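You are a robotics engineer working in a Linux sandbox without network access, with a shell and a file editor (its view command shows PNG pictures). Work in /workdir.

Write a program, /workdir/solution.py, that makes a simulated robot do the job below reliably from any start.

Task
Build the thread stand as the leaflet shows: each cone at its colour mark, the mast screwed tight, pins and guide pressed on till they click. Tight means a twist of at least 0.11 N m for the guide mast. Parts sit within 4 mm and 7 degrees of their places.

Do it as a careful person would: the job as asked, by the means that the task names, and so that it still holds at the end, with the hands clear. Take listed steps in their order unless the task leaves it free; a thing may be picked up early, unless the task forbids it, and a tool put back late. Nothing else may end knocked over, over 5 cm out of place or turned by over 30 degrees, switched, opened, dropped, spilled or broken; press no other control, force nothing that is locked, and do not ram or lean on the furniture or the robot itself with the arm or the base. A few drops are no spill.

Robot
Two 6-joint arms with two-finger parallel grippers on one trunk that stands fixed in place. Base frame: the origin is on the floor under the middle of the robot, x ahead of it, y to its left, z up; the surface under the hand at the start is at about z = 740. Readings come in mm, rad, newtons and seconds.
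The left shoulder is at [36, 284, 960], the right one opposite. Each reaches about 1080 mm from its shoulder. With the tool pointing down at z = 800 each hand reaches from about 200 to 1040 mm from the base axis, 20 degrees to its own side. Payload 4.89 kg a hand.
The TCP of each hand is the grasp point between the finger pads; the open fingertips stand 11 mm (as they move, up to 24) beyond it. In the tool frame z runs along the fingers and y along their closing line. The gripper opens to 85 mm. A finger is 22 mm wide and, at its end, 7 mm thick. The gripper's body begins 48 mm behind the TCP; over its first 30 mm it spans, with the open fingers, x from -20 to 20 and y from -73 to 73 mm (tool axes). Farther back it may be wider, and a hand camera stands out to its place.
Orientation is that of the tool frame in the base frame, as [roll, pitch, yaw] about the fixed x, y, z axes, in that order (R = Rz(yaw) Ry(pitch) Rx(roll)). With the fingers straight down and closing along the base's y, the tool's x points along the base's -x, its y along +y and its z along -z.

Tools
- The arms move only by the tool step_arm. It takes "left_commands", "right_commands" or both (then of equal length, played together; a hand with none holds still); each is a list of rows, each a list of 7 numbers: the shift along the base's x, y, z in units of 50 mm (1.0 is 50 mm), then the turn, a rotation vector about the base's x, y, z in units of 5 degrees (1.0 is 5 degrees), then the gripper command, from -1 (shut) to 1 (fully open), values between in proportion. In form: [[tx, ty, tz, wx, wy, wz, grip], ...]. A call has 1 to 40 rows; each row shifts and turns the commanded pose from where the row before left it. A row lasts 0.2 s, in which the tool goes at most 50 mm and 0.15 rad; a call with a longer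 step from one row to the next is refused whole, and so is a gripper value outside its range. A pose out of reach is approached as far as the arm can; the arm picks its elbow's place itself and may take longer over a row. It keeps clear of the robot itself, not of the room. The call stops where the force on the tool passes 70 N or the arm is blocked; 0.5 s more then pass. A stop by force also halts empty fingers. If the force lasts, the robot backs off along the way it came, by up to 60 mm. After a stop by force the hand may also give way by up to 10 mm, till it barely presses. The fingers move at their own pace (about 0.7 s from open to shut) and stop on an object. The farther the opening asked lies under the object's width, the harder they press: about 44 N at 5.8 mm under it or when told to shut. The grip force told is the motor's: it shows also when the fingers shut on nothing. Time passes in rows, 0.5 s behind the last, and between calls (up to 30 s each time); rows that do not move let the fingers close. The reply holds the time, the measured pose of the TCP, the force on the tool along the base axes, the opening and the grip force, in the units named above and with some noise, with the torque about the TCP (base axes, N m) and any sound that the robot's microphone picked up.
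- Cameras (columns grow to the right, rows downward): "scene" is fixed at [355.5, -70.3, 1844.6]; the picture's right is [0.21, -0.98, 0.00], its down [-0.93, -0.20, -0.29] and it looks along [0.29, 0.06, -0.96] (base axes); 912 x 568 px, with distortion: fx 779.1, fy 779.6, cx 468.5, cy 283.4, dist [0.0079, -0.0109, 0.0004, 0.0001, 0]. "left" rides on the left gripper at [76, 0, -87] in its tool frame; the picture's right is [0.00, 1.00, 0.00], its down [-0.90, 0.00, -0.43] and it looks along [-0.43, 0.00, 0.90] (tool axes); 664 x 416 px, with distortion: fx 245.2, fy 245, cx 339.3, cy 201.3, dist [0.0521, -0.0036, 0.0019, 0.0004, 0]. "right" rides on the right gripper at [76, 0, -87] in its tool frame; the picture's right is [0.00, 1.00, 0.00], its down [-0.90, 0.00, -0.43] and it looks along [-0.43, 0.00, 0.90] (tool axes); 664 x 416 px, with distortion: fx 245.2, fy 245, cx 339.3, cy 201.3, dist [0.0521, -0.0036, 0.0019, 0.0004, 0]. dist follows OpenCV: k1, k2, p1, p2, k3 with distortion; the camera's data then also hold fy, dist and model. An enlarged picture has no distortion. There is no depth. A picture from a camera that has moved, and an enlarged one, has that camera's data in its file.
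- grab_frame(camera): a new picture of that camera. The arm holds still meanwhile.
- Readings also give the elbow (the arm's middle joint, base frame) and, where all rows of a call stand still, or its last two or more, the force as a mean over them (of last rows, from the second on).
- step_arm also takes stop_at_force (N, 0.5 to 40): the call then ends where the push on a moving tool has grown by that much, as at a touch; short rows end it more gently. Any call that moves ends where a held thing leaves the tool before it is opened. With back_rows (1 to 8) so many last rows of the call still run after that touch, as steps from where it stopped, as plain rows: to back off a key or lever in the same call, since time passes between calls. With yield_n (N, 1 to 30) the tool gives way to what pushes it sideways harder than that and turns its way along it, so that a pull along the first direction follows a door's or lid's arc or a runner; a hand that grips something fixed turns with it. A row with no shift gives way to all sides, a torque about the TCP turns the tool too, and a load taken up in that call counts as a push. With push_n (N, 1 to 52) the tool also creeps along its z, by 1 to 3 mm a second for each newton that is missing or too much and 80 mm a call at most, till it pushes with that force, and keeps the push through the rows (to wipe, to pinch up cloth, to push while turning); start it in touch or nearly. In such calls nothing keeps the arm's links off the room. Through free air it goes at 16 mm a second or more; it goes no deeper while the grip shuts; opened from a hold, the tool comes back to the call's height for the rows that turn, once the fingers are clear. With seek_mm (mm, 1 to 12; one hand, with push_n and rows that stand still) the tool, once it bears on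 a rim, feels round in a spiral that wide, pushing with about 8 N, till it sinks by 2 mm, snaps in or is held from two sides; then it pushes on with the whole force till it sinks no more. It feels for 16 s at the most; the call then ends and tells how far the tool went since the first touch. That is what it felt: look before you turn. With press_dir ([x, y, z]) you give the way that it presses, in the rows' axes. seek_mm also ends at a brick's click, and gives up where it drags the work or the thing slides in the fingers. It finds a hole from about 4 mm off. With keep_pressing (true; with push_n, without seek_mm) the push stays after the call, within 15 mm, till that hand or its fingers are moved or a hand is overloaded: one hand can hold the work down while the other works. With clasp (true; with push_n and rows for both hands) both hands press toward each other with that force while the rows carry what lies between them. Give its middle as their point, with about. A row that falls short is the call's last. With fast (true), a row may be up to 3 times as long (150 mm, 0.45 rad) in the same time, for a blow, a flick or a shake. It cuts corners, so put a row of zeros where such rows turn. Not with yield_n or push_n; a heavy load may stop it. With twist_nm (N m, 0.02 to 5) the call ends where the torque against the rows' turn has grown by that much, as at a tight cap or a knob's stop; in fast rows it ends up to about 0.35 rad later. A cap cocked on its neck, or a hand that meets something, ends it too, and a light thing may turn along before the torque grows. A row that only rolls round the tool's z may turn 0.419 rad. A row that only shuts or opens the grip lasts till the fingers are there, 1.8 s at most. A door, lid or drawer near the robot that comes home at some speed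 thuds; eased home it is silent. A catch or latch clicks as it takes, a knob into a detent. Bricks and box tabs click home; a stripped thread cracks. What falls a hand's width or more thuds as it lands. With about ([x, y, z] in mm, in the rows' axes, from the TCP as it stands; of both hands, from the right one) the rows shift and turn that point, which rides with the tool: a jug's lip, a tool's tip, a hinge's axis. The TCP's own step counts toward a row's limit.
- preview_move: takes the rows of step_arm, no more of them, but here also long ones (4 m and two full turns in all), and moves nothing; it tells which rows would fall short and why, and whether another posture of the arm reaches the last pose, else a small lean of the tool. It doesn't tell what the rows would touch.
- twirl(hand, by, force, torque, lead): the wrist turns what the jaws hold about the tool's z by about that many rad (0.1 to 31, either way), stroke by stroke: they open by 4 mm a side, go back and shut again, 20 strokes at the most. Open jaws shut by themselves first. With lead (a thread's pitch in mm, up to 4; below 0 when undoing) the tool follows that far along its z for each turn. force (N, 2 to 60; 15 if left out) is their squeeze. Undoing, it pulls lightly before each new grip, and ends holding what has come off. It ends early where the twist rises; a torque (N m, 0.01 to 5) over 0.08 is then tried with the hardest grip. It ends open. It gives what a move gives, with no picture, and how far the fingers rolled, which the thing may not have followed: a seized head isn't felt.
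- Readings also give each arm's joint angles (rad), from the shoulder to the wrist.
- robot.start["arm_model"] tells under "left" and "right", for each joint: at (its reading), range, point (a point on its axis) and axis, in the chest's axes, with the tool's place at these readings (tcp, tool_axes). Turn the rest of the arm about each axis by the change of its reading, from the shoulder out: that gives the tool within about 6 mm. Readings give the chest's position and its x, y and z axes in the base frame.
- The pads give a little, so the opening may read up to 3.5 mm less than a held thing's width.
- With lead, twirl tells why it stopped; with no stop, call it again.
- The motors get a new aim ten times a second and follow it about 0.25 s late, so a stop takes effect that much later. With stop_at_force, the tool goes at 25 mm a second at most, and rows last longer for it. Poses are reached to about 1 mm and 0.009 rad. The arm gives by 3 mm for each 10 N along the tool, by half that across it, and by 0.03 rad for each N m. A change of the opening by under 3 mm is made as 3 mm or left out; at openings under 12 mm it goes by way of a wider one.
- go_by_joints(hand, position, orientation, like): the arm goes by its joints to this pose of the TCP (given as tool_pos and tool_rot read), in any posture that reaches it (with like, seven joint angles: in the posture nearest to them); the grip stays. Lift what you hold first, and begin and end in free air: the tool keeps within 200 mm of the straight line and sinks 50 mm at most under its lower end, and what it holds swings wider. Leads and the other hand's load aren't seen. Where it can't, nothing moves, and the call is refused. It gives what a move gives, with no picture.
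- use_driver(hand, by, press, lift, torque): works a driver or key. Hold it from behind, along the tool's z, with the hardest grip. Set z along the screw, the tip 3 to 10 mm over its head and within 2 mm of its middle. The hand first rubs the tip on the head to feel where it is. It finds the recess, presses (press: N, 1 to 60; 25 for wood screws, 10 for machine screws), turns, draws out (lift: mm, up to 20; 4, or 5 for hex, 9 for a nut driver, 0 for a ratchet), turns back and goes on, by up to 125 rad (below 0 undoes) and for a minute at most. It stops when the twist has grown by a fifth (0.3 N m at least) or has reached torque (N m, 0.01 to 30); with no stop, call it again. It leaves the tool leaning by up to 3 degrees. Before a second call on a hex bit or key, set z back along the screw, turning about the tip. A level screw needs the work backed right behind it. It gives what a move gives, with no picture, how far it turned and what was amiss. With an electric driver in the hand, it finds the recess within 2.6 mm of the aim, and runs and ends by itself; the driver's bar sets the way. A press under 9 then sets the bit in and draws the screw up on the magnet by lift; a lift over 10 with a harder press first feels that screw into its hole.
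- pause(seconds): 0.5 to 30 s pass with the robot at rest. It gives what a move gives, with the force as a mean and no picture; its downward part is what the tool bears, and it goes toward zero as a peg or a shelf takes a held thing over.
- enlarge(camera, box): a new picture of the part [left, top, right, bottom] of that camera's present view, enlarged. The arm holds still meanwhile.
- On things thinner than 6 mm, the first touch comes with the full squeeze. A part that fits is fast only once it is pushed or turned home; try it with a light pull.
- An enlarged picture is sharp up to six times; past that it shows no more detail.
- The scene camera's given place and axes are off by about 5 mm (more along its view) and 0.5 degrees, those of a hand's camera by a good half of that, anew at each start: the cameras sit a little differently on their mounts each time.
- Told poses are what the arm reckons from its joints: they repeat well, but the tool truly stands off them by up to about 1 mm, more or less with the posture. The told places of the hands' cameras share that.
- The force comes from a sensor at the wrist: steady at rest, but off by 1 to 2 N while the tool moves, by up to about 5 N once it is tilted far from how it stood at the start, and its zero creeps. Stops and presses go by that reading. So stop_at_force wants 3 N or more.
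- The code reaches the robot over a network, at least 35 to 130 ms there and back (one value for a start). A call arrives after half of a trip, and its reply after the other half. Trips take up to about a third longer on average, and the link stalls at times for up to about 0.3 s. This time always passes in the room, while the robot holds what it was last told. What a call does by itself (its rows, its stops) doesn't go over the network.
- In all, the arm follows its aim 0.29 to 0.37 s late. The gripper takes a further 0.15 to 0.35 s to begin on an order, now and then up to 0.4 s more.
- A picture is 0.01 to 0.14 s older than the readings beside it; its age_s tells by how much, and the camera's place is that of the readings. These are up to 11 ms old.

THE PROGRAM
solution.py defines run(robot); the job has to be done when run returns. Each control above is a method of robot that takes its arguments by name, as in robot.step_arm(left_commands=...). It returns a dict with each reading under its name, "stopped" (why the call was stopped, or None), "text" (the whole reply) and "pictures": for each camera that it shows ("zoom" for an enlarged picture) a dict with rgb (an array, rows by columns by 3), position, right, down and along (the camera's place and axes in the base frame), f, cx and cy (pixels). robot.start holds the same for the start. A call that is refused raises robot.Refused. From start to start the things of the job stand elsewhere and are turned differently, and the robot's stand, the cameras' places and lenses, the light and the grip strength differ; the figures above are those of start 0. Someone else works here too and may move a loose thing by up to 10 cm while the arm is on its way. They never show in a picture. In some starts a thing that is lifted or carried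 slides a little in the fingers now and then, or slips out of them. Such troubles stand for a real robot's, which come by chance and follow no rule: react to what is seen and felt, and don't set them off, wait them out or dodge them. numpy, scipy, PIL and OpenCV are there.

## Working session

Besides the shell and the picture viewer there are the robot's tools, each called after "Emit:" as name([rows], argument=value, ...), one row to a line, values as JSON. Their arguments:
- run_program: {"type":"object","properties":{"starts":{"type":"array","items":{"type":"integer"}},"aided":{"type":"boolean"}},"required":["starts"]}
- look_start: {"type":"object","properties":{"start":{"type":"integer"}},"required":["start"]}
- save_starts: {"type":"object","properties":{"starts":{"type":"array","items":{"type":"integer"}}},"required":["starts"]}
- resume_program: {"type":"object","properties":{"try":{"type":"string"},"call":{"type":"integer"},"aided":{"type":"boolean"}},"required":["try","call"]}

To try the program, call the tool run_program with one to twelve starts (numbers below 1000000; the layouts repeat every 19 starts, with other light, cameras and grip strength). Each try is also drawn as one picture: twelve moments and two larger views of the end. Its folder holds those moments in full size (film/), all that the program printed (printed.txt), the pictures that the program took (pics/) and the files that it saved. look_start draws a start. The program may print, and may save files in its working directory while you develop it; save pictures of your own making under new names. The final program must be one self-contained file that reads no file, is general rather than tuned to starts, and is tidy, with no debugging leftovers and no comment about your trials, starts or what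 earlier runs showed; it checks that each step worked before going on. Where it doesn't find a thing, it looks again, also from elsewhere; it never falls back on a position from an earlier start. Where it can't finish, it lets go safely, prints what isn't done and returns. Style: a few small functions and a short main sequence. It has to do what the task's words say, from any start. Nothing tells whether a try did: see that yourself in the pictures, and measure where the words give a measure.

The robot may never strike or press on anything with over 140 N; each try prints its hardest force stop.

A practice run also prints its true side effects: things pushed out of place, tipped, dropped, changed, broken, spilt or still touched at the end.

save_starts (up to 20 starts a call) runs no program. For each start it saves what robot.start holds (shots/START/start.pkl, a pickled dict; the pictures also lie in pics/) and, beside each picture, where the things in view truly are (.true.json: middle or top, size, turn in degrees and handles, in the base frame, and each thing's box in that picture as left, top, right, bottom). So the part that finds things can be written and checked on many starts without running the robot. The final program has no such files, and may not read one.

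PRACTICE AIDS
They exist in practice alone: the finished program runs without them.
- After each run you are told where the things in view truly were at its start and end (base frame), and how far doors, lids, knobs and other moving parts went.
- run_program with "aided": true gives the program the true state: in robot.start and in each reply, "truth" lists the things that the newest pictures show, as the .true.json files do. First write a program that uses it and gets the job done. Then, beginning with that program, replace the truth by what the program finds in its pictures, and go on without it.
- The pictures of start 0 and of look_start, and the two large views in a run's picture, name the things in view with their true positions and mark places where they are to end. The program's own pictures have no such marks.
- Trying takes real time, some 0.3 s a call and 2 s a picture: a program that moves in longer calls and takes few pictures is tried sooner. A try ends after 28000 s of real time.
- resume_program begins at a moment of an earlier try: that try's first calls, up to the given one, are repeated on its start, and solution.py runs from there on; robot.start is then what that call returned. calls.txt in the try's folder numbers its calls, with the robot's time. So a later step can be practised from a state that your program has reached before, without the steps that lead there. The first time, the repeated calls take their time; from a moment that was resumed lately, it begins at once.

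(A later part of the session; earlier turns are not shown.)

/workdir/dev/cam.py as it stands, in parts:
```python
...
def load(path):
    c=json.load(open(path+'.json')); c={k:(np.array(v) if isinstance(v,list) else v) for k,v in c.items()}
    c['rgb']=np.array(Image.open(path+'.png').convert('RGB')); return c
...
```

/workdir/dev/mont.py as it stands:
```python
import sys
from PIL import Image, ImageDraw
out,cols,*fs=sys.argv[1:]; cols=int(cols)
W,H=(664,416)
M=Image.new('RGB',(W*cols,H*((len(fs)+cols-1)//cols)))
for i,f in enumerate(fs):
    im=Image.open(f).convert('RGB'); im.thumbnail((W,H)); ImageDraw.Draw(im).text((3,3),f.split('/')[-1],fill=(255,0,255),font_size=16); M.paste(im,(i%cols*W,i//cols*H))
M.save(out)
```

Emit:
run_program(starts=[0,1,2,3,4,5,6,7,8,9,10,12], aided=true)

```text
start 0: the program ran to its end; ended at 79 s after 69 calls; force stops 0; side effects: none; picture: runs/006_start0/film.png
truly, at the start (base frame, mm): spool dish middle [577.0, 143.0, 745.0], turned -148.0 degrees; felt pad middle [806.0, -91.0, 744.0], turned 76.0 degrees; cone holder middle [634.0, -332.0, 760.0], turned -92.0 degrees; yellow thread cone middle [730.0, -286.0, 795.0], turned -30.0 degrees; spool dish middle [519.0, 32.0, 745.0], turned -31.0 degrees; felt pad middle [560.0, 271.0, 744.0], turned -52.0 degrees; cone holder middle [776.0, -545.0, 760.0], turned -90.0 degrees; red thread cone middle [744.0, -380.0, 795.0], turned -16.0 degrees; spool dish middle [856.0, 284.0, 745.0], turned -34.0 degrees; felt pad middle [729.0, 307.0, 744.0], turned -164.0 degrees; cone holder middle [881.0, -425.0, 760.0], turned 4.0 degrees; blue thread cone middle [822.0, -240.0, 795.0], turned 87.0 degrees; spool pin middle [810.0, 182.0, 798.0], turned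 -89.0 degrees; spool pin middle [811.0, 134.0, 798.0], turned -89.0 degrees; spool pin middle [812.0, 86.0, 798.0], turned -89.0 degrees; guide mast middle [813.0, 32.0, 841.0], turned -89.0 degrees
truly, at the end (base frame, mm): spool dish middle [577.0, 143.0, 745.0], turned -148.0 degrees; felt pad middle [806.0, -91.0, 744.0], turned 76.0 degrees; cone holder middle [634.0, -332.0, 760.0], turned -92.0 degrees; yellow thread cone middle [730.0, -286.0, 795.0], turned -30.0 degrees; spool dish middle [519.0, 32.0, 745.0], turned -31.0 degrees; felt pad middle [560.0, 271.0, 744.0], turned -52.0 degrees; cone holder middle [776.0, -545.0, 760.0], turned -90.0 degrees; red thread cone middle [744.0, -380.0, 795.0], turned -16.0 degrees; spool dish middle [856.0, 284.0, 745.0], turned -34.0 degrees; felt pad middle [729.0, 307.0, 744.0], turned -164.0 degrees; cone holder middle [881.0, -425.0, 760.0], turned 4.0 degrees; blue thread cone middle [822.0, -240.0, 795.0], turned 87.0 degrees; spool pin middle [810.0, 182.0, 798.0], turned -89.0 degrees; spool pin middle [811.0, 134.0, 798.0], turned -89.0 degrees; spool pin middle [812.0, 86.0, 798.0], turned -89.0 degrees; guide mast middle [813.0, 32.0, 841.0], turned -89.0 degrees
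mid [651.42 -82.35]
(0, 0, -5) [651.8 -82.1 894.9] [ 0.09  0.11 -0.09]
(0, 0, -5) [651.6 -82.1 890. ] [ 0.21  0.17 -0.09]
(0, 0, 0) [651.6 -82.1 890.1] [ 0.21  0.17 -0.09]
(0, 0, 0) [651.6 -82.1 890.1] [ 0.21  0.17 -0.09]
(0.3, 0, 0) [651.6 -82.1 890.1] [ 0.21  0.17 -0.09]
(0.3, 0, 0) [651.6 -82.1 890.1] [ 0.21  0.17 -0.09]
(0.3, 0, 0) [652.8 -82.  890.1] [ 0.21  0.17 -0.09]
(0.3, 0, 0) [652.7 -82.1 890.3] [ 0.21  0.17 -0.09]
(-0.3, 0, 0) [652.7 -82.1 890.2] [ 0.21  0.17 -0.09]
(-0.3, 0, 0) [652.7 -82.1 890.3] [ 0.21  0.17 -0.09]
(-0.3, 0, 0) [651.6 -82.4 890.1] [ 0.21  0.17 -0.09]
(-0.3, 0, 0) [651.7 -82.3 890.1] [ 0.21  0.17 -0.09]
(-0.3, 0, 0) [651.6 -82.3 890.1] [ 0.21  0.17 -0.09]
(0, 0.3, 0) [651.7 -82.3 890.1] [ 0.21  0.17 -0.09]
(0, 0.3, 0) [651.5 -81.2 890. ] [ 0.21  0.17 -0.09]
(0, 0.3, 0) [651.6 -81.3 890.1] [ 0.21  0.17 -0.09]
(0, 0.3, 0) [651.5 -81.2 890.1] [ 0.21  0.17 -0.09]
(0, -0.3, 0) [651.5 -81.2 890.1] [ 0.21  0.17 -0.09]
(0, -0.3, 0) [651.5 -81.2 890.1] [ 0.21  0.17 -0.09]
(0, -0.3, 0) [651.8 -82.3 890.2] [ 0.21  0.11 -0.09]
(0, -0.3, 0) [651.8 -82.2 890.1] [ 0.21  0.17 -0.09]
(0, -0.3, 0) [651.8 -82.2 890.1] [ 0.21  0.17 -0.09]
(0, 0, 5) [651.6 -82.3 895.3] [ 0.21  0.11 -0.09]
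(0, 0, -5) [651.6 -82.1 890.1] [ 0.21  0.17 -0.09]
(30, 0, 0) [680.6 -82.5 890.1] [ 0.21  0.17 -0.09]
(-30, 0, 0) [651.5 -82.3 890.4] [ 0.09  0.11 -0.09]
(0, 0, -5) [651.5 -82.4 885.2] [ 0.21  0.17 -0.09]
(0, 30, 0) [651.6 -52.6 884.9] [-0.02  0.11 -0.09]
(0, -30, 0) [650.5 -82.5 885.2] [0.32 0.17 0.03]
(0, 0, -5) [650.8 -82.4 880. ] [ 0.21  0.17 -0.09]
(0, 0, 0) [650.8 -82.3 880.1] [ 0.21  0.17 -0.09]
[0.2, -0.2, 960.1]
[-0.061, 0.082, 0.0, 1.829, 1.909, 1.574, -0.063]
[-0.386, 0.066, 0.0, 1.848, 1.913, 1.569, -0.387]

start 1: the program ran to its end; ended at 51 s after 37 calls; force stops 0; side effects: none; picture: runs/006_start1/film.png
truly, at the start (base frame, mm): spool dish middle [705.0, 187.0, 745.0], turned 102.0 degrees; felt pad middle [575.0, 86.0, 744.0], turned 24.0 degrees; cone holder middle [617.0, -61.0, 760.0], turned -12.0 degrees; yellow thread cone middle [901.0, -340.0, 795.0], turned 127.0 degrees; spool dish middle [934.0, 27.0, 745.0], turned 8.0 degrees; felt pad middle [612.0, 269.0, 744.0], turned 126.0 degrees; cone holder middle [916.0, -69.0, 760.0], turned 64.0 degrees; red thread cone middle [993.0, -486.0, 795.0], turned -176.0 degrees; spool dish middle [753.0, 442.0, 745.0], turned 62.0 degrees; felt pad middle [616.0, 378.0, 744.0], turned -9.0 degrees; cone holder middle [774.0, -383.0, 760.0], turned 176.0 degrees; blue thread cone middle [645.0, -228.0, 795.0], turned -103.0 degrees; spool pin middle [804.0, 310.0, 798.0], turned -59.0 degrees; spool pin middle [829.0, 268.0, 798.0], turned -59.0 degrees; spool pin middle [853.0, 227.0, 798.0], turned -59.0 degrees; guide mast middle [881.0, 181.0, 841.0], turned -59.0 degrees
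truly, at the end (base frame, mm): spool dish middle [705.0, 187.0, 745.0], turned 102.0 degrees; felt pad middle [575.0, 86.0, 744.0], turned 24.0 degrees; cone holder middle [617.0, -61.0, 760.0], turned -12.0 degrees; yellow thread cone middle [901.0, -340.0, 795.0], turned 127.0 degrees; spool dish middle [934.0, 27.0, 745.0], turned 8.0 degrees; felt pad middle [612.0, 269.0, 744.0], turned 126.0 degrees; cone holder middle [916.0, -69.0, 760.0], turned 64.0 degrees; red thread cone middle [993.0, -486.0, 795.0], turned -176.0 degrees; spool dish middle [753.0, 442.0, 745.0], turned 62.0 degrees; felt pad middle [616.0, 378.0, 744.0], turned -9.0 degrees; cone holder middle [774.0, -383.0, 760.0], turned 176.0 degrees; blue thread cone middle [645.0, -228.0, 795.0], turned -103.0 degrees; spool pin middle [804.0, 310.0, 798.0], turned -59.0 degrees; spool pin middle [829.0, 268.0, 798.0], turned -59.0 degrees; spool pin middle [853.0, 227.0, 798.0], turned -59.0 degrees; guide mast middle [881.0, 181.0, 841.0], turned -59.0 degrees
mid [754.7  -38.29]
[-0.1, -0.1, 960.0]
[-0.122, 0.305, 0.0, 1.56, 1.866, 1.578, -0.126]
[-0.25, 0.3, 0.0, 1.566, 1.864, 1.571, -0.257]

start 2: the program ran to its end; ended at 52 s after 37 calls; force stops 0; side effects: none; picture: runs/006_start2/film.png
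truly, at the start (base frame, mm): spool dish middle [542.0, -207.0, 745.0], turned 1.0 degrees; felt pad middle [584.0, 354.0, 744.0], turned 131.0 degrees; cone holder middle [499.0, -93.0, 760.0], turned -135.0 degrees; yellow thread cone middle [913.0, -478.0, 795.0], turned -121.0 degrees; spool dish middle [577.0, 145.0, 745.0], turned 96.0 degrees; felt pad middle [673.0, 128.0, 744.0], turned 124.0 degrees; cone holder middle [794.0, -617.0, 760.0], turned -108.0 degrees; red thread cone middle [663.0, -615.0, 795.0], turned -73.0 degrees; spool dish middle [512.0, 252.0, 745.0], turned 40.0 degrees; felt pad middle [523.0, -2.0, 744.0], turned -44.0 degrees; cone holder middle [769.0, -399.0, 760.0], turned -180.0 degrees; blue thread cone middle [663.0, -380.0, 795.0], turned 28.0 degrees; spool pin middle [815.0, 248.0, 798.0], turned -105.0 degrees; spool pin middle [803.0, 202.0, 798.0], turned -105.0 degrees; spool pin middle [791.0, 155.0, 798.0], turned -105.0 degrees; guide mast middle [778.0, 103.0, 841.0], turned -105.0 degrees
truly, at the end (base frame, mm): spool dish middle [542.0, -207.0, 745.0], turned 1.0 degrees; felt pad middle [584.0, 354.0, 744.0], turned 131.0 degrees; cone holder middle [499.0, -93.0, 760.0], turned -135.0 degrees; yellow thread cone middle [913.0, -478.0, 795.0], turned -121.0 degrees; spool dish middle [577.0, 145.0, 745.0], turned 96.0 degrees; felt pad middle [673.0, 128.0, 744.0], turned 124.0 degrees; cone holder middle [794.0, -617.0, 760.0], turned -108.0 degrees; red thread cone middle [663.0, -615.0, 795.0], turned -73.0 degrees; spool dish middle [512.0, 252.0, 745.0], turned 40.0 degrees; felt pad middle [523.0, -2.0, 744.0], turned -44.0 degrees; cone holder middle [769.0, -399.0, 760.0], turned -180.0 degrees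; blue thread cone middle [663.0, -380.0, 795.0], turned 28.0 degrees; spool pin middle [815.0, 248.0, 798.0], turned -105.0 degrees; spool pin middle [803.0, 202.0, 798.0], turned -105.0 degrees; spool pin middle [791.0, 155.0, 798.0], turned -105.0 degrees; guide mast middle [778.0, 103.0, 841.0], turned -105.0 degrees
mid [ 656.63 -136.93]
[0.1, -0.0, 960.2]
[0.044, 0.124, 0.0, 1.785, 1.911, 1.566, 0.044]
[-0.478, 0.101, 0.0, 1.81, 1.911, 1.569, -0.483]

start 3: the program ran to its end; ended at 52 s after 37 calls; force stops 0; side effects: none; picture: runs/006_start3/film.png
truly, at the start (base frame, mm): spool dish middle [804.0, 70.0, 745.0], turned -84.0 degrees; felt pad middle [503.0, 28.0, 744.0], turned 100.0 degrees; cone holder middle [652.0, -434.0, 760.0], turned -105.0 degrees; yellow thread cone middle [829.0, -159.0, 795.0], turned -104.0 degrees; spool dish middle [749.0, 543.0, 745.0], turned -80.0 degrees; felt pad middle [585.0, 436.0, 744.0], turned -177.0 degrees; cone holder middle [829.0, -65.0, 760.0], turned -125.0 degrees; red thread cone middle [832.0, -245.0, 795.0], turned -15.0 degrees; spool dish middle [506.0, 262.0, 745.0], turned 113.0 degrees; felt pad middle [648.0, 302.0, 744.0], turned -93.0 degrees; cone holder middle [786.0, -394.0, 760.0], turned 176.0 degrees; blue thread cone middle [733.0, -169.0, 795.0], turned 179.0 degrees; spool pin middle [736.0, 406.0, 798.0], turned -91.0 degrees; spool pin middle [736.0, 358.0, 798.0], turned -91.0 degrees; spool pin middle [735.0, 310.0, 798.0], turned -91.0 degrees; guide mast middle [734.0, 256.0, 841.0], turned -91.0 degrees
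truly, at the end (base frame, mm): spool dish middle [804.0, 70.0, 745.0], turned -84.0 degrees; felt pad middle [503.0, 28.0, 744.0], turned 100.0 degrees; cone holder middle [652.0, -434.0, 760.0], turned -105.0 degrees; yellow thread cone middle [829.0, -159.0, 795.0], turned -104.0 degrees; spool dish middle [749.0, 543.0, 745.0], turned -80.0 degrees; felt pad middle [585.0, 436.0, 744.0], turned -177.0 degrees; cone holder middle [829.0, -65.0, 760.0], turned -125.0 degrees; red thread cone middle [832.0, -245.0, 795.0], turned -15.0 degrees; spool dish middle [506.0, 262.0, 745.0], turned 113.0 degrees; felt pad middle [648.0, 302.0, 744.0], turned -93.0 degrees; cone holder middle [786.0, -394.0, 760.0], turned 176.0 degrees; blue thread cone middle [733.0, -169.0, 795.0], turned 179.0 degrees; spool pin middle [736.0, 406.0, 798.0], turned -91.0 degrees; spool pin middle [736.0, 358.0, 798.0], turned -91.0 degrees; spool pin middle [735.0, 310.0, 798.0], turned -91.0 degrees; guide mast middle [734.0, 256.0, 841.0], turned -91.0 degrees
mid [655.71  68.43]
[-0.2, -0.1, 959.8]
[-0.353, 0.075, 0.0, 1.838, 1.911, 1.576, -0.353]
[-0.089, 0.084, 0.0, 1.827, 1.911, 1.571, -0.089]

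start 4: the program ran to its end; ended at 52 s after 37 calls; force stops 0; side effects: none; picture: runs/006_start4/film.png
truly, at the start (base frame, mm): spool dish middle [719.0, 384.0, 745.0], turned -94.0 degrees; felt pad middle [879.0, 51.0, 744.0], turned 83.0 degrees; cone holder middle [604.0, -108.0, 760.0], turned 148.0 degrees; yellow thread cone middle [750.0, -405.0, 795.0], turned 174.0 degrees; spool dish middle [652.0, 251.0, 745.0], turned -83.0 degrees; felt pad middle [607.0, 409.0, 744.0], turned 158.0 degrees; cone holder middle [531.0, -195.0, 760.0], turned 36.0 degrees; red thread cone middle [787.0, -496.0, 795.0], turned 134.0 degrees; spool dish middle [557.0, 55.0, 745.0], turned -85.0 degrees; felt pad middle [588.0, 164.0, 744.0], turned 128.0 degrees; cone holder middle [947.0, -519.0, 760.0], turned -95.0 degrees; blue thread cone middle [842.0, -376.0, 795.0], turned 173.0 degrees; spool pin middle [796.0, 249.0, 798.0], turned -90.0 degrees; spool pin middle [796.0, 201.0, 798.0], turned -90.0 degrees; spool pin middle [796.0, 153.0, 798.0], turned -90.0 degrees; guide mast middle [796.0, 99.0, 841.0], turned -90.0 degrees
truly, at the end (base frame, mm): felt pad middle [879.0, 51.0, 744.0], turned 83.0 degrees; cone holder middle [604.0, -108.0, 760.0], turned 148.0 degrees; yellow thread cone middle [750.0, -405.0, 795.0], turned 174.0 degrees; spool dish middle [652.0, 251.0, 745.0], turned -83.0 degrees; cone holder middle [531.0, -195.0, 760.0], turned 36.0 degrees; red thread cone middle [787.0, -496.0, 795.0], turned 134.0 degrees; spool dish middle [557.0, 55.0, 745.0], turned -85.0 degrees; felt pad middle [588.0, 164.0, 744.0], turned 128.0 degrees; cone holder middle [947.0, -519.0, 760.0], turned -95.0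 degrees; blue thread cone middle [842.0, -376.0, 795.0], turned 173.0 degrees; spool pin middle [796.0, 249.0, 798.0], turned -90.0 degrees; guide mast middle [796.0, 99.0, 841.0], turned -90.0 degrees; thread guide middle [598.0, -478.0, 753.0], turned 76.0 degrees; pin block middle [796.0, 174.0, 753.0], turned -90.0 degrees
mid [702.25 -82.28]
[0.1, -0.1, 960.1]
[-0.059, 0.199, 0.0, 1.693, 1.89, 1.564, -0.058]
[-0.353, 0.187, 0.0, 1.71, 1.895, 1.566, -0.354]

start 5: the program ran to its end; ended at 50 s after 37 calls; force stops 0; side effects: none; picture: runs/006_start5/film.png
truly, at the start (base frame, mm): spool dish middle [476.0, -100.0, 745.0], turned -35.0 degrees; felt pad middle [431.0, 37.0, 744.0], turned 164.0 degrees; cone holder middle [758.0, -219.0, 760.0], turned -32.0 degrees; yellow thread cone middle [696.0, -300.0, 795.0], turned -5.0 degrees; spool dish middle [454.0, 321.0, 745.0], turned 147.0 degrees; felt pad middle [458.0, 154.0, 744.0], turned 0.0 degrees; cone holder middle [698.0, -381.0, 760.0], turned 134.0 degrees; red thread cone middle [750.0, -501.0, 795.0], turned 30.0 degrees; spool dish middle [658.0, 498.0, 745.0], turned -13.0 degrees; felt pad middle [549.0, 543.0, 744.0], turned -20.0 degrees; cone holder middle [882.0, -375.0, 760.0], turned -33.0 degrees; blue thread cone middle [871.0, -246.0, 795.0], turned 19.0 degrees; spool pin middle [751.0, 351.0, 798.0], turned -100.0 degrees; spool pin middle [743.0, 303.0, 798.0], turned -100.0 degrees; spool pin middle [734.0, 256.0, 798.0], turned -100.0 degrees; guide mast middle [725.0, 203.0, 841.0], turned -100.0 degrees
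truly, at the end (base frame, mm): spool dish middle [476.0, -100.0, 745.0], turned -35.0 degrees; felt pad middle [431.0, 37.0, 744.0], turned 164.0 degrees; cone holder middle [758.0, -219.0, 760.0], turned -32.0 degrees; yellow thread cone middle [696.0, -300.0, 795.0], turned -5.0 degrees; spool dish middle [454.0, 321.0, 745.0], turned 147.0 degrees; felt pad middle [458.0, 154.0, 744.0], turned 0.0 degrees; cone holder middle [698.0, -381.0, 760.0], turned 134.0 degrees; red thread cone middle [750.0, -501.0, 795.0], turned 30.0 degrees; spool dish middle [658.0, 498.0, 745.0], turned -13.0 degrees; felt pad middle [549.0, 543.0, 744.0], turned -20.0 degrees; cone holder middle [882.0, -375.0, 760.0], turned -33.0 degrees; blue thread cone middle [871.0, -246.0, 795.0], turned 19.0 degrees; spool pin middle [751.0, 351.0, 798.0], turned -100.0 degrees; spool pin middle [743.0, 303.0, 798.0], turned -100.0 degrees; spool pin middle [734.0, 256.0, 798.0], turned -100.0 degrees; guide mast middle [725.0, 203.0, 841.0], turned -100.0 degrees
mid [604.2   14.75]
[-0.1, 0.0, 959.9]
[-0.283, -0.056, 0.0, 1.97, 1.911, 1.566, -0.283]
[-0.222, -0.056, 0.0, 1.972, 1.916, 1.564, -0.222]

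start 6: the program ran to its end; ended at 54 s after 37 calls; force stops 0; side effects: none; picture: runs/006_start6/film.png
truly, at the start (base frame, mm): spool dish middle [526.0, 19.0, 745.0], turned 141.0 degrees; felt pad middle [585.0, 418.0, 744.0], turned 96.0 degrees; cone holder middle [627.0, -223.0, 760.0], turned 38.0 degrees; yellow thread cone middle [940.0, -302.0, 795.0], turned -92.0 degrees; spool dish middle [622.0, 242.0, 745.0], turned 98.0 degrees; felt pad middle [458.0, 362.0, 744.0], turned 99.0 degrees; cone holder middle [819.0, -107.0, 760.0], turned 81.0 degrees; red thread cone middle [805.0, -424.0, 795.0], turned 176.0 degrees; spool dish middle [526.0, 509.0, 745.0], turned -106.0 degrees; felt pad middle [798.0, 502.0, 744.0], turned -78.0 degrees; cone holder middle [807.0, -250.0, 760.0], turned 156.0 degrees; blue thread cone middle [713.0, -222.0, 795.0], turned 88.0 degrees; spool pin middle [770.0, 371.0, 798.0], turned -102.0 degrees; spool pin middle [760.0, 324.0, 798.0], turned -102.0 degrees; spool pin middle [750.0, 277.0, 798.0], turned -102.0 degrees; guide mast middle [739.0, 225.0, 841.0], turned -102.0 degrees
truly, at the end (base frame, mm): spool dish middle [526.0, 19.0, 745.0], turned 141.0 degrees; felt pad middle [585.0, 418.0, 744.0], turned 96.0 degrees; cone holder middle [627.0, -223.0, 760.0], turned 38.0 degrees; yellow thread cone middle [940.0, -302.0, 795.0], turned -92.0 degrees; spool dish middle [622.0, 242.0, 745.0], turned 98.0 degrees; felt pad middle [458.0, 362.0, 744.0], turned 99.0 degrees; cone holder middle [819.0, -107.0, 760.0], turned 81.0 degrees; red thread cone middle [805.0, -424.0, 795.0], turned 176.0 degrees; spool dish middle [526.0, 509.0, 745.0], turned -106.0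 degrees; felt pad middle [798.0, 502.0, 744.0], turned -78.0 degrees; cone holder middle [807.0, -250.0, 760.0], turned 156.0 degrees; blue thread cone middle [713.0, -222.0, 795.0], turned 88.0 degrees; spool pin middle [770.0, 371.0, 798.0], turned -102.0 degrees; spool pin middle [760.0, 324.0, 798.0], turned -102.0 degrees; spool pin middle [750.0, 277.0, 798.0], turned -102.0 degrees; guide mast middle [739.0, 225.0, 841.0], turned -102.0 degrees
mid [654.97  16.48]
[-0.2, 0.0, 960.0]
[-0.255, 0.068, 0.0, 1.843, 1.908, 1.571, -0.253]
[-0.195, 0.068, 0.0, 1.848, 1.916, 1.564, -0.197]

start 7: the program ran to its end; ended at 50 s after 37 calls; force stops 0; side effects: none; picture: runs/006_start7/film.png
truly, at the start (base frame, mm): spool dish middle [640.0, 225.0, 745.0], turned 35.0 degrees; felt pad middle [758.0, 377.0, 744.0], turned 73.0 degrees; cone holder middle [495.0, -208.0, 760.0], turned 28.0 degrees; yellow thread cone middle [826.0, -348.0, 795.0], turned 2.0 degrees; spool dish middle [620.0, 133.0, 745.0], turned 73.0 degrees; felt pad middle [487.0, -29.0, 744.0], turned 96.0 degrees; cone holder middle [644.0, -402.0, 760.0], turned -26.0 degrees; red thread cone middle [903.0, -462.0, 795.0], turned -20.0 degrees; spool dish middle [505.0, 366.0, 745.0], turned 114.0 degrees; felt pad middle [481.0, 84.0, 744.0], turned 69.0 degrees; cone holder middle [663.0, -274.0, 760.0], turned 109.0 degrees; blue thread cone middle [734.0, -369.0, 795.0], turned 7.0 degrees; spool pin middle [797.0, 294.0, 798.0], turned -81.0 degrees; spool pin middle [804.0, 247.0, 798.0], turned -81.0 degrees; spool pin middle [811.0, 199.0, 798.0], turned -81.0 degrees; guide mast middle [820.0, 146.0, 841.0], turned -81.0 degrees
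truly, at the end (base frame, mm): spool dish middle [640.0, 225.0, 745.0], turned 35.0 degrees; felt pad middle [758.0, 377.0, 744.0], turned 73.0 degrees; cone holder middle [495.0, -208.0, 760.0], turned 28.0 degrees; yellow thread cone middle [826.0, -348.0, 795.0], turned 2.0 degrees; spool dish middle [620.0, 133.0, 745.0], turned 73.0 degrees; felt pad middle [487.0, -29.0, 744.0], turned 96.0 degrees; cone holder middle [644.0, -402.0, 760.0], turned -26.0 degrees; red thread cone middle [903.0, -462.0, 795.0], turned -20.0 degrees; spool dish middle [505.0, 366.0, 745.0], turned 114.0 degrees; felt pad middle [481.0, 84.0, 744.0], turned 69.0 degrees; cone holder middle [663.0, -274.0, 760.0], turned 109.0 degrees; blue thread cone middle [734.0, -369.0, 795.0], turned 7.0 degrees; spool pin middle [797.0, 294.0, 798.0], turned -81.0 degrees; spool pin middle [804.0, 247.0, 798.0], turned -81.0 degrees; spool pin middle [811.0, 199.0, 798.0], turned -81.0 degrees; guide mast middle [820.0, 146.0, 841.0], turned -81.0 degrees
mid [657.41 -89.23]
[-0.1, 0.0, 960.2]
[-0.051, 0.096, 0.0, 1.817, 1.916, 1.569, -0.051]
[-0.389, 0.084, 0.0, 1.827, 1.909, 1.574, -0.391]

start 8: the program ran to its end; ended at 48 s after 37 calls; force stops 0; side effects: none; picture: runs/006_start8/film.png
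truly, at the start (base frame, mm): spool dish middle [730.0, 297.0, 745.0], turned -46.0 degrees; felt pad middle [631.0, 286.0, 744.0], turned -82.0 degrees; cone holder middle [842.0, -134.0, 760.0], turned -7.0 degrees; yellow thread cone middle [788.0, -424.0, 795.0], turned 93.0 degrees; spool dish middle [865.0, -57.0, 745.0], turned 164.0 degrees; felt pad middle [637.0, 419.0, 744.0], turned 133.0 degrees; cone holder middle [714.0, -330.0, 760.0], turned -77.0 degrees; red thread cone middle [878.0, -476.0, 795.0], turned 91.0 degrees; spool dish middle [854.0, 397.0, 745.0], turned -59.0 degrees; felt pad middle [668.0, 107.0, 744.0], turned 86.0 degrees; cone holder middle [882.0, -209.0, 760.0], turned 98.0 degrees; blue thread cone middle [856.0, -292.0, 795.0], turned -102.0 degrees; spool pin middle [827.0, 256.0, 798.0], turned -88.0 degrees; spool pin middle [829.0, 208.0, 798.0], turned -88.0 degrees; spool pin middle [831.0, 160.0, 798.0], turned -88.0 degrees; guide mast middle [833.0, 106.0, 841.0], turned -88.0 degrees
truly, at the end (base frame, mm): spool dish middle [730.0, 297.0, 745.0], turned -46.0 degrees; felt pad middle [631.0, 286.0, 744.0], turned -82.0 degrees; cone holder middle [842.0, -134.0, 760.0], turned -7.0 degrees; yellow thread cone middle [788.0, -424.0, 795.0], turned 93.0 degrees; spool dish middle [865.0, -57.0, 745.0], turned 164.0 degrees; felt pad middle [637.0, 419.0, 744.0], turned 133.0 degrees; cone holder middle [714.0, -330.0, 760.0], turned -77.0 degrees; red thread cone middle [878.0, -476.0, 795.0], turned 91.0 degrees; spool dish middle [854.0, 397.0, 745.0], turned -59.0 degrees; cone holder middle [882.0, -209.0, 760.0], turned 98.0 degrees; blue thread cone middle [856.0, -292.0, 795.0], turned -102.0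 degrees; spool pin middle [827.0, 256.0, 798.0], turned -88.0 degrees; spool pin middle [829.0, 208.0, 798.0], turned -88.0 degrees; spool pin middle [831.0, 160.0, 798.0], turned -88.0 degrees; thread guide middle [561.0, -291.0, 753.0], turned -98.0 degrees; pin block middle [830.0, 181.0, 753.0], turned -88.0 degrees
mid [701.92 -83.34]
[-0.2, -0.0, 959.9]
[-0.058, 0.199, 0.0, 1.693, 1.892, 1.567, -0.061]
[-0.351, 0.185, 0.0, 1.71, 1.894, 1.576, -0.349]

start 9: the program ran to its end; ended at 51 s after 37 calls; force stops 0; side effects: none; picture: runs/006_start9/film.png
truly, at the start (base frame, mm): spool dish middle [868.0, -31.0, 745.0], turned 167.0 degrees; felt pad middle [623.0, 62.0, 744.0], turned 22.0 degrees; cone holder middle [742.0, -344.0, 760.0], turned -55.0 degrees; yellow thread cone middle [858.0, -391.0, 795.0], turned -117.0 degrees; spool dish middle [758.0, 309.0, 745.0], turned -93.0 degrees; felt pad middle [574.0, -49.0, 744.0], turned 121.0 degrees; cone holder middle [570.0, -169.0, 760.0], turned -6.0 degrees; red thread cone middle [941.0, -519.0, 795.0], turned 67.0 degrees; spool dish middle [601.0, 160.0, 745.0], turned -178.0 degrees; felt pad middle [642.0, 365.0, 744.0], turned 70.0 degrees; cone holder middle [820.0, -473.0, 760.0], turned -104.0 degrees; blue thread cone middle [855.0, -272.0, 795.0], turned 83.0 degrees; spool pin middle [823.0, 234.0, 798.0], turned -91.0 degrees; spool pin middle [822.0, 186.0, 798.0], turned -91.0 degrees; spool pin middle [821.0, 138.0, 798.0], turned -91.0 degrees; guide mast middle [820.0, 84.0, 841.0], turned -91.0 degrees
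truly, at the end (base frame, mm): spool dish middle [868.0, -31.0, 745.0], turned 167.0 degrees; felt pad middle [623.0, 62.0, 744.0], turned 22.0 degrees; cone holder middle [742.0, -344.0, 760.0], turned -55.0 degrees; yellow thread cone middle [858.0, -391.0, 795.0], turned -117.0 degrees; felt pad middle [574.0, -49.0, 744.0], turned 121.0 degrees; cone holder middle [570.0, -169.0, 760.0], turned -6.0 degrees; red thread cone middle [941.0, -519.0, 795.0], turned 67.0 degrees; spool dish middle [601.0, 160.0, 745.0], turned -178.0 degrees; felt pad middle [642.0, 365.0, 744.0], turned 70.0 degrees; cone holder middle [820.0, -473.0, 760.0], turned -104.0 degrees; blue thread cone middle [855.0, -272.0, 795.0], turned 83.0 degrees; thread guide middle [590.0, -433.0, 753.0], turned 61.0 degrees; pin block middle [821.0, 159.0, 753.0], turned -91.0 degrees
mid [ 702.17 -138.36]
[0.2, -0.0, 960.0]
[0.045, 0.227, 0.0, 1.662, 1.894, 1.576, 0.049]
[-0.447, 0.202, 0.0, 1.693, 1.901, 1.566, -0.443]

start 10: the program ran to its end; ended at 51 s after 37 calls; force stops 0; side effects: none; picture: runs/006_start10/film.png
truly, at the start (base frame, mm): spool dish middle [563.0, -21.0, 745.0], turned 40.0 degrees; felt pad middle [573.0, 81.0, 744.0], turned 171.0 degrees; cone holder middle [586.0, -482.0, 760.0], turned -99.0 degrees; yellow thread cone middle [785.0, -349.0, 795.0], turned -94.0 degrees; spool dish middle [558.0, 418.0, 745.0], turned -136.0 degrees; felt pad middle [751.0, 469.0, 744.0], turned -102.0 degrees; cone holder middle [765.0, -452.0, 760.0], turned -24.0 degrees; red thread cone middle [853.0, -447.0, 795.0], turned -80.0 degrees; spool dish middle [743.0, 289.0, 745.0], turned 98.0 degrees; felt pad middle [510.0, 209.0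, 744.0], turned 118.0 degrees; cone holder middle [830.0, -262.0, 760.0], turned 71.0 degrees; blue thread cone middle [735.0, -212.0, 795.0], turned -89.0 degrees; spool pin middle [867.0, 408.0, 798.0], turned -97.0 degrees; spool pin middle [861.0, 360.0, 798.0], turned -97.0 degrees; spool pin middle [856.0, 313.0, 798.0], turned -97.0 degrees; guide mast middle [850.0, 259.0, 841.0], turned -97.0 degrees
truly, at the end (base frame, mm): spool dish middle [563.0, -21.0, 745.0], turned 40.0 degrees; felt pad middle [573.0, 81.0, 744.0], turned 171.0 degrees; cone holder middle [586.0, -482.0, 760.0], turned -99.0 degrees; yellow thread cone middle [785.0, -349.0, 795.0], turned -94.0 degrees; spool dish middle [558.0, 418.0, 745.0], turned -136.0 degrees; felt pad middle [751.0, 469.0, 744.0], turned -102.0 degrees; cone holder middle [765.0, -452.0, 760.0], turned -24.0 degrees; red thread cone middle [853.0, -447.0, 795.0], turned -80.0 degrees; spool dish middle [743.0, 289.0, 745.0], turned 98.0 degrees; felt pad middle [510.0, 209.0, 744.0], turned 118.0 degrees; cone holder middle [830.0, -262.0, 760.0], turned 71.0 degrees; blue thread cone middle [735.0, -212.0, 795.0], turned -89.0 degrees; spool pin middle [867.0, 408.0, 798.0], turned -97.0 degrees; spool pin middle [861.0, 360.0, 798.0], turned -97.0 degrees; spool pin middle [856.0, 313.0, 798.0], turned -97.0 degrees; guide mast middle [850.0, 259.0, 841.0], turned -97.0 degrees
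mid [708.89  13.47]
[-0.0, 0.2, 959.9]
[-0.223, 0.195, 0.0, 1.7, 1.895, 1.574, -0.223]
[-0.182, 0.195, 0.0, 1.696, 1.888, 1.566, -0.185]

start 12: the program ran to its end; ended at 51 s after 37 calls; force stops 0; side effects: none; picture: runs/006_start12/film.png
truly, at the start (base frame, mm): spool dish middle [662.0, 38.0, 745.0], turned 96.0 degrees; felt pad middle [643.0, 127.0, 744.0], turned -90.0 degrees; cone holder middle [648.0, -89.0, 760.0], turned -21.0 degrees; yellow thread cone middle [843.0, -239.0, 795.0], turned 16.0 degrees; spool dish middle [681.0, 342.0, 745.0], turned -117.0 degrees; felt pad middle [699.0, 247.0, 744.0], turned -32.0 degrees; cone holder middle [1045.0, -254.0, 760.0], turned -121.0 degrees; red thread cone middle [841.0, -383.0, 795.0], turned 168.0 degrees; spool dish middle [825.0, 523.0, 745.0], turned 77.0 degrees; felt pad middle [779.0, 338.0, 744.0], turned 92.0 degrees; cone holder middle [929.0, -383.0, 760.0], turned -58.0 degrees; blue thread cone middle [947.0, -150.0, 795.0], turned -29.0 degrees; spool pin middle [938.0, 442.0, 798.0], turned -81.0 degrees; spool pin middle [946.0, 394.0, 798.0], turned -81.0 degrees; spool pin middle [953.0, 347.0, 798.0], turned -81.0 degrees; guide mast middle [961.0, 294.0, 841.0], turned -81.0 degrees
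truly, at the end (base frame, mm): spool dish middle [662.0, 38.0, 745.0], turned 96.0 degrees; felt pad middle [643.0, 127.0, 744.0], turned -90.0 degrees; cone holder middle [648.0, -89.0, 760.0], turned -21.0 degrees; yellow thread cone middle [843.0, -239.0, 795.0], turned 16.0 degrees; spool dish middle [681.0, 342.0, 745.0], turned -117.0 degrees; cone holder middle [1045.0, -254.0, 760.0], turned -121.0 degrees; red thread cone middle [841.0, -383.0, 795.0], turned 168.0 degrees; spool dish middle [825.0, 523.0, 745.0], turned 77.0 degrees; cone holder middle [929.0, -383.0, 760.0], turned -58.0 degrees; blue thread cone middle [947.0, -150.0, 795.0], turned -29.0 degrees; spool pin middle [938.0, 442.0, 798.0], turned -81.0 degrees; spool pin middle [946.0, 394.0, 798.0], turned -81.0 degrees; spool pin middle [953.0, 347.0, 798.0], turned -81.0 degrees; guide mast middle [961.0, 294.0, 841.0], turned -81.0 degrees; thread guide middle [727.0, -255.0, 753.0], turned -98.0 degrees; pin block middle [950.0, 368.0, 753.0], turned -81.0 degrees
mid [804.26  66.29]
[-0.1, -0.2, 959.9]
[-0.272, 0.414, 0.0, 1.407, 1.827, 1.573, -0.267]
[-0.077, 0.424, 0.0, 1.391, 1.817, 1.564, -0.077]
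```

```bash
cd /workdir; ls runs; cat runs/006_start0/printed.txt
```

```text
002_start0
003_start0
004_start0
005_start0
006_start0
006_start1
006_start10
006_start12
006_start2
006_start3
006_start4
006_start5
006_start6
006_start7
006_start8
006_start9
mid [651.42 -82.35]
(0, 0, -5) [651.8 -82.1 894.9] [ 0.09  0.11 -0.09]
(0, 0, -5) [651.6 -82.1 890. ] [ 0.21  0.17 -0.09]
(0, 0, 0) [651.6 -82.1 890.1] [ 0.21  0.17 -0.09]
(0, 0, 0) [651.6 -82.1 890.1] [ 0.21  0.17 -0.09]
(0.3, 0, 0) [651.6 -82.1 890.1] [ 0.21  0.17 -0.09]
(0.3, 0, 0) [651.6 -82.1 890.1] [ 0.21  0.17 -0.09]
(0.3, 0, 0) [652.8 -82.  890.1] [ 0.21  0.17 -0.09]
(0.3, 0, 0) [652.7 -82.1 890.3] [ 0.21  0.17 -0.09]
(-0.3, 0, 0) [652.7 -82.1 890.2] [ 0.21  0.17 -0.09]
(-0.3, 0, 0) [652.7 -82.1 890.3] [ 0.21  0.17 -0.09]
(-0.3, 0, 0) [651.6 -82.4 890.1] [ 0.21  0.17 -0.09]
(-0.3, 0, 0) [651.7 -82.3 890.1] [ 0.21  0.17 -0.09]
(-0.3, 0, 0) [651.6 -82.3 890.1] [ 0.21  0.17 -0.09]
(0, 0.3, 0) [651.7 -82.3 890.1] [ 0.21  0.17 -0.09]
(0, 0.3, 0) [651.5 -81.2 890. ] [ 0.21  0.17 -0.09]
(0, 0.3, 0) [651.6 -81.3 890.1] [ 0.21  0.17 -0.09]
(0, 0.3, 0) [651.5 -81.2 890.1] [ 0.21  0.17 -0.09]
(0, -0.3, 0) [651.5 -81.2 890.1] [ 0.21  0.17 -0.09]
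(0, -0.3, 0) [651.5 -81.2 890.1] [ 0.21  0.17 -0.09]
(0, -0.3, 0) [651.8 -82.3 890.2] [ 0.21  0.11 -0.09]
(0, -0.3, 0) [651.8 -82.2 890.1] [ 0.21  0.17 -0.09]
(0, -0.3, 0) [651.8 -82.2 890.1] [ 0.21  0.17 -0.09]
(0, 0, 5) [651.6 -82.3 895.3] [ 0.21  0.11 -0.09]
(0, 0, -5) [651.6 -82.1 890.1] [ 0.21  0.17 -0.09]
(30, 0, 0) [680.6 -82.5 890.1] [ 0.21  0.17 -0.09]
(-30, 0, 0) [651.5 -82.3 890.4] [ 0.09  0.11 -0.09]
(0, 0, -5) [651.5 -82.4 885.2] [ 0.21  0.17 -0.09]
(0, 30, 0) [651.6 -52.6 884.9] [-0.02  0.11 -0.09]
(0, -30, 0) [650.5 -82.5 885.2] [0.32 0.17 0.03]
(0, 0, -5) [650.8 -82.4 880. ] [ 0.21  0.17 -0.09]
(0, 0, 0) [650.8 -82.3 880.1] [ 0.21  0.17 -0.09]
[0.2, -0.2, 960.1]
[-0.061, 0.082, 0.0, 1.829, 1.909, 1.574, -0.063]
[-0.386, 0.066, 0.0, 1.848, 1.913, 1.569, -0.387]
```

```bash
cd /workdir
ls runs/006_start3/pics | grep png | tr '\n' ' '; python3 dev/mont.py view/m.png 3 runs/006_start3/pics/{003_left,005_left,007_left,024_right,026_right,036_right}.png runs/006_start{10,12,5}/pics/005_left.png 2>&1 | tail -1; python3 -c "
import json,glob
for f in glob.glob('shots/*/pics/*.true.json'):
    for t in json.load(open(f))['things']:
        if 'guide' in t['name'] and 'mast' not in t['name'] or 'block' in t['name']: print(t)
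" | head -3
```

```text
000_left.png 000_right.png 000_scene.png 003_left.png 006_left.png 008_left.png 010_left.png 013_left.png 015_left.png 018_left.png 020_left.png 025_right.png 028_right.png 030_right.png 032_right.png 035_right.png 037_right.png 040_right.png 042_right.png FileNotFoundError: [Errno 2] No such file or directory: 'runs/006_start3/pics/005_left.png'
```

```bash
cd /workdir; P(){ ls runs/006_start$1/pics/*.png | grep -v 000_ | sed -n "$2p"; }; python3 dev/mont.py view/m.png 3 $(P 3 1) $(P 3 2) $(P 3 3) $(P 3 9) $(P 3 10) $(P 10 10) $(P 12 10) $(P 5 2) $(P 4 9)
```

```text
(no output)
```

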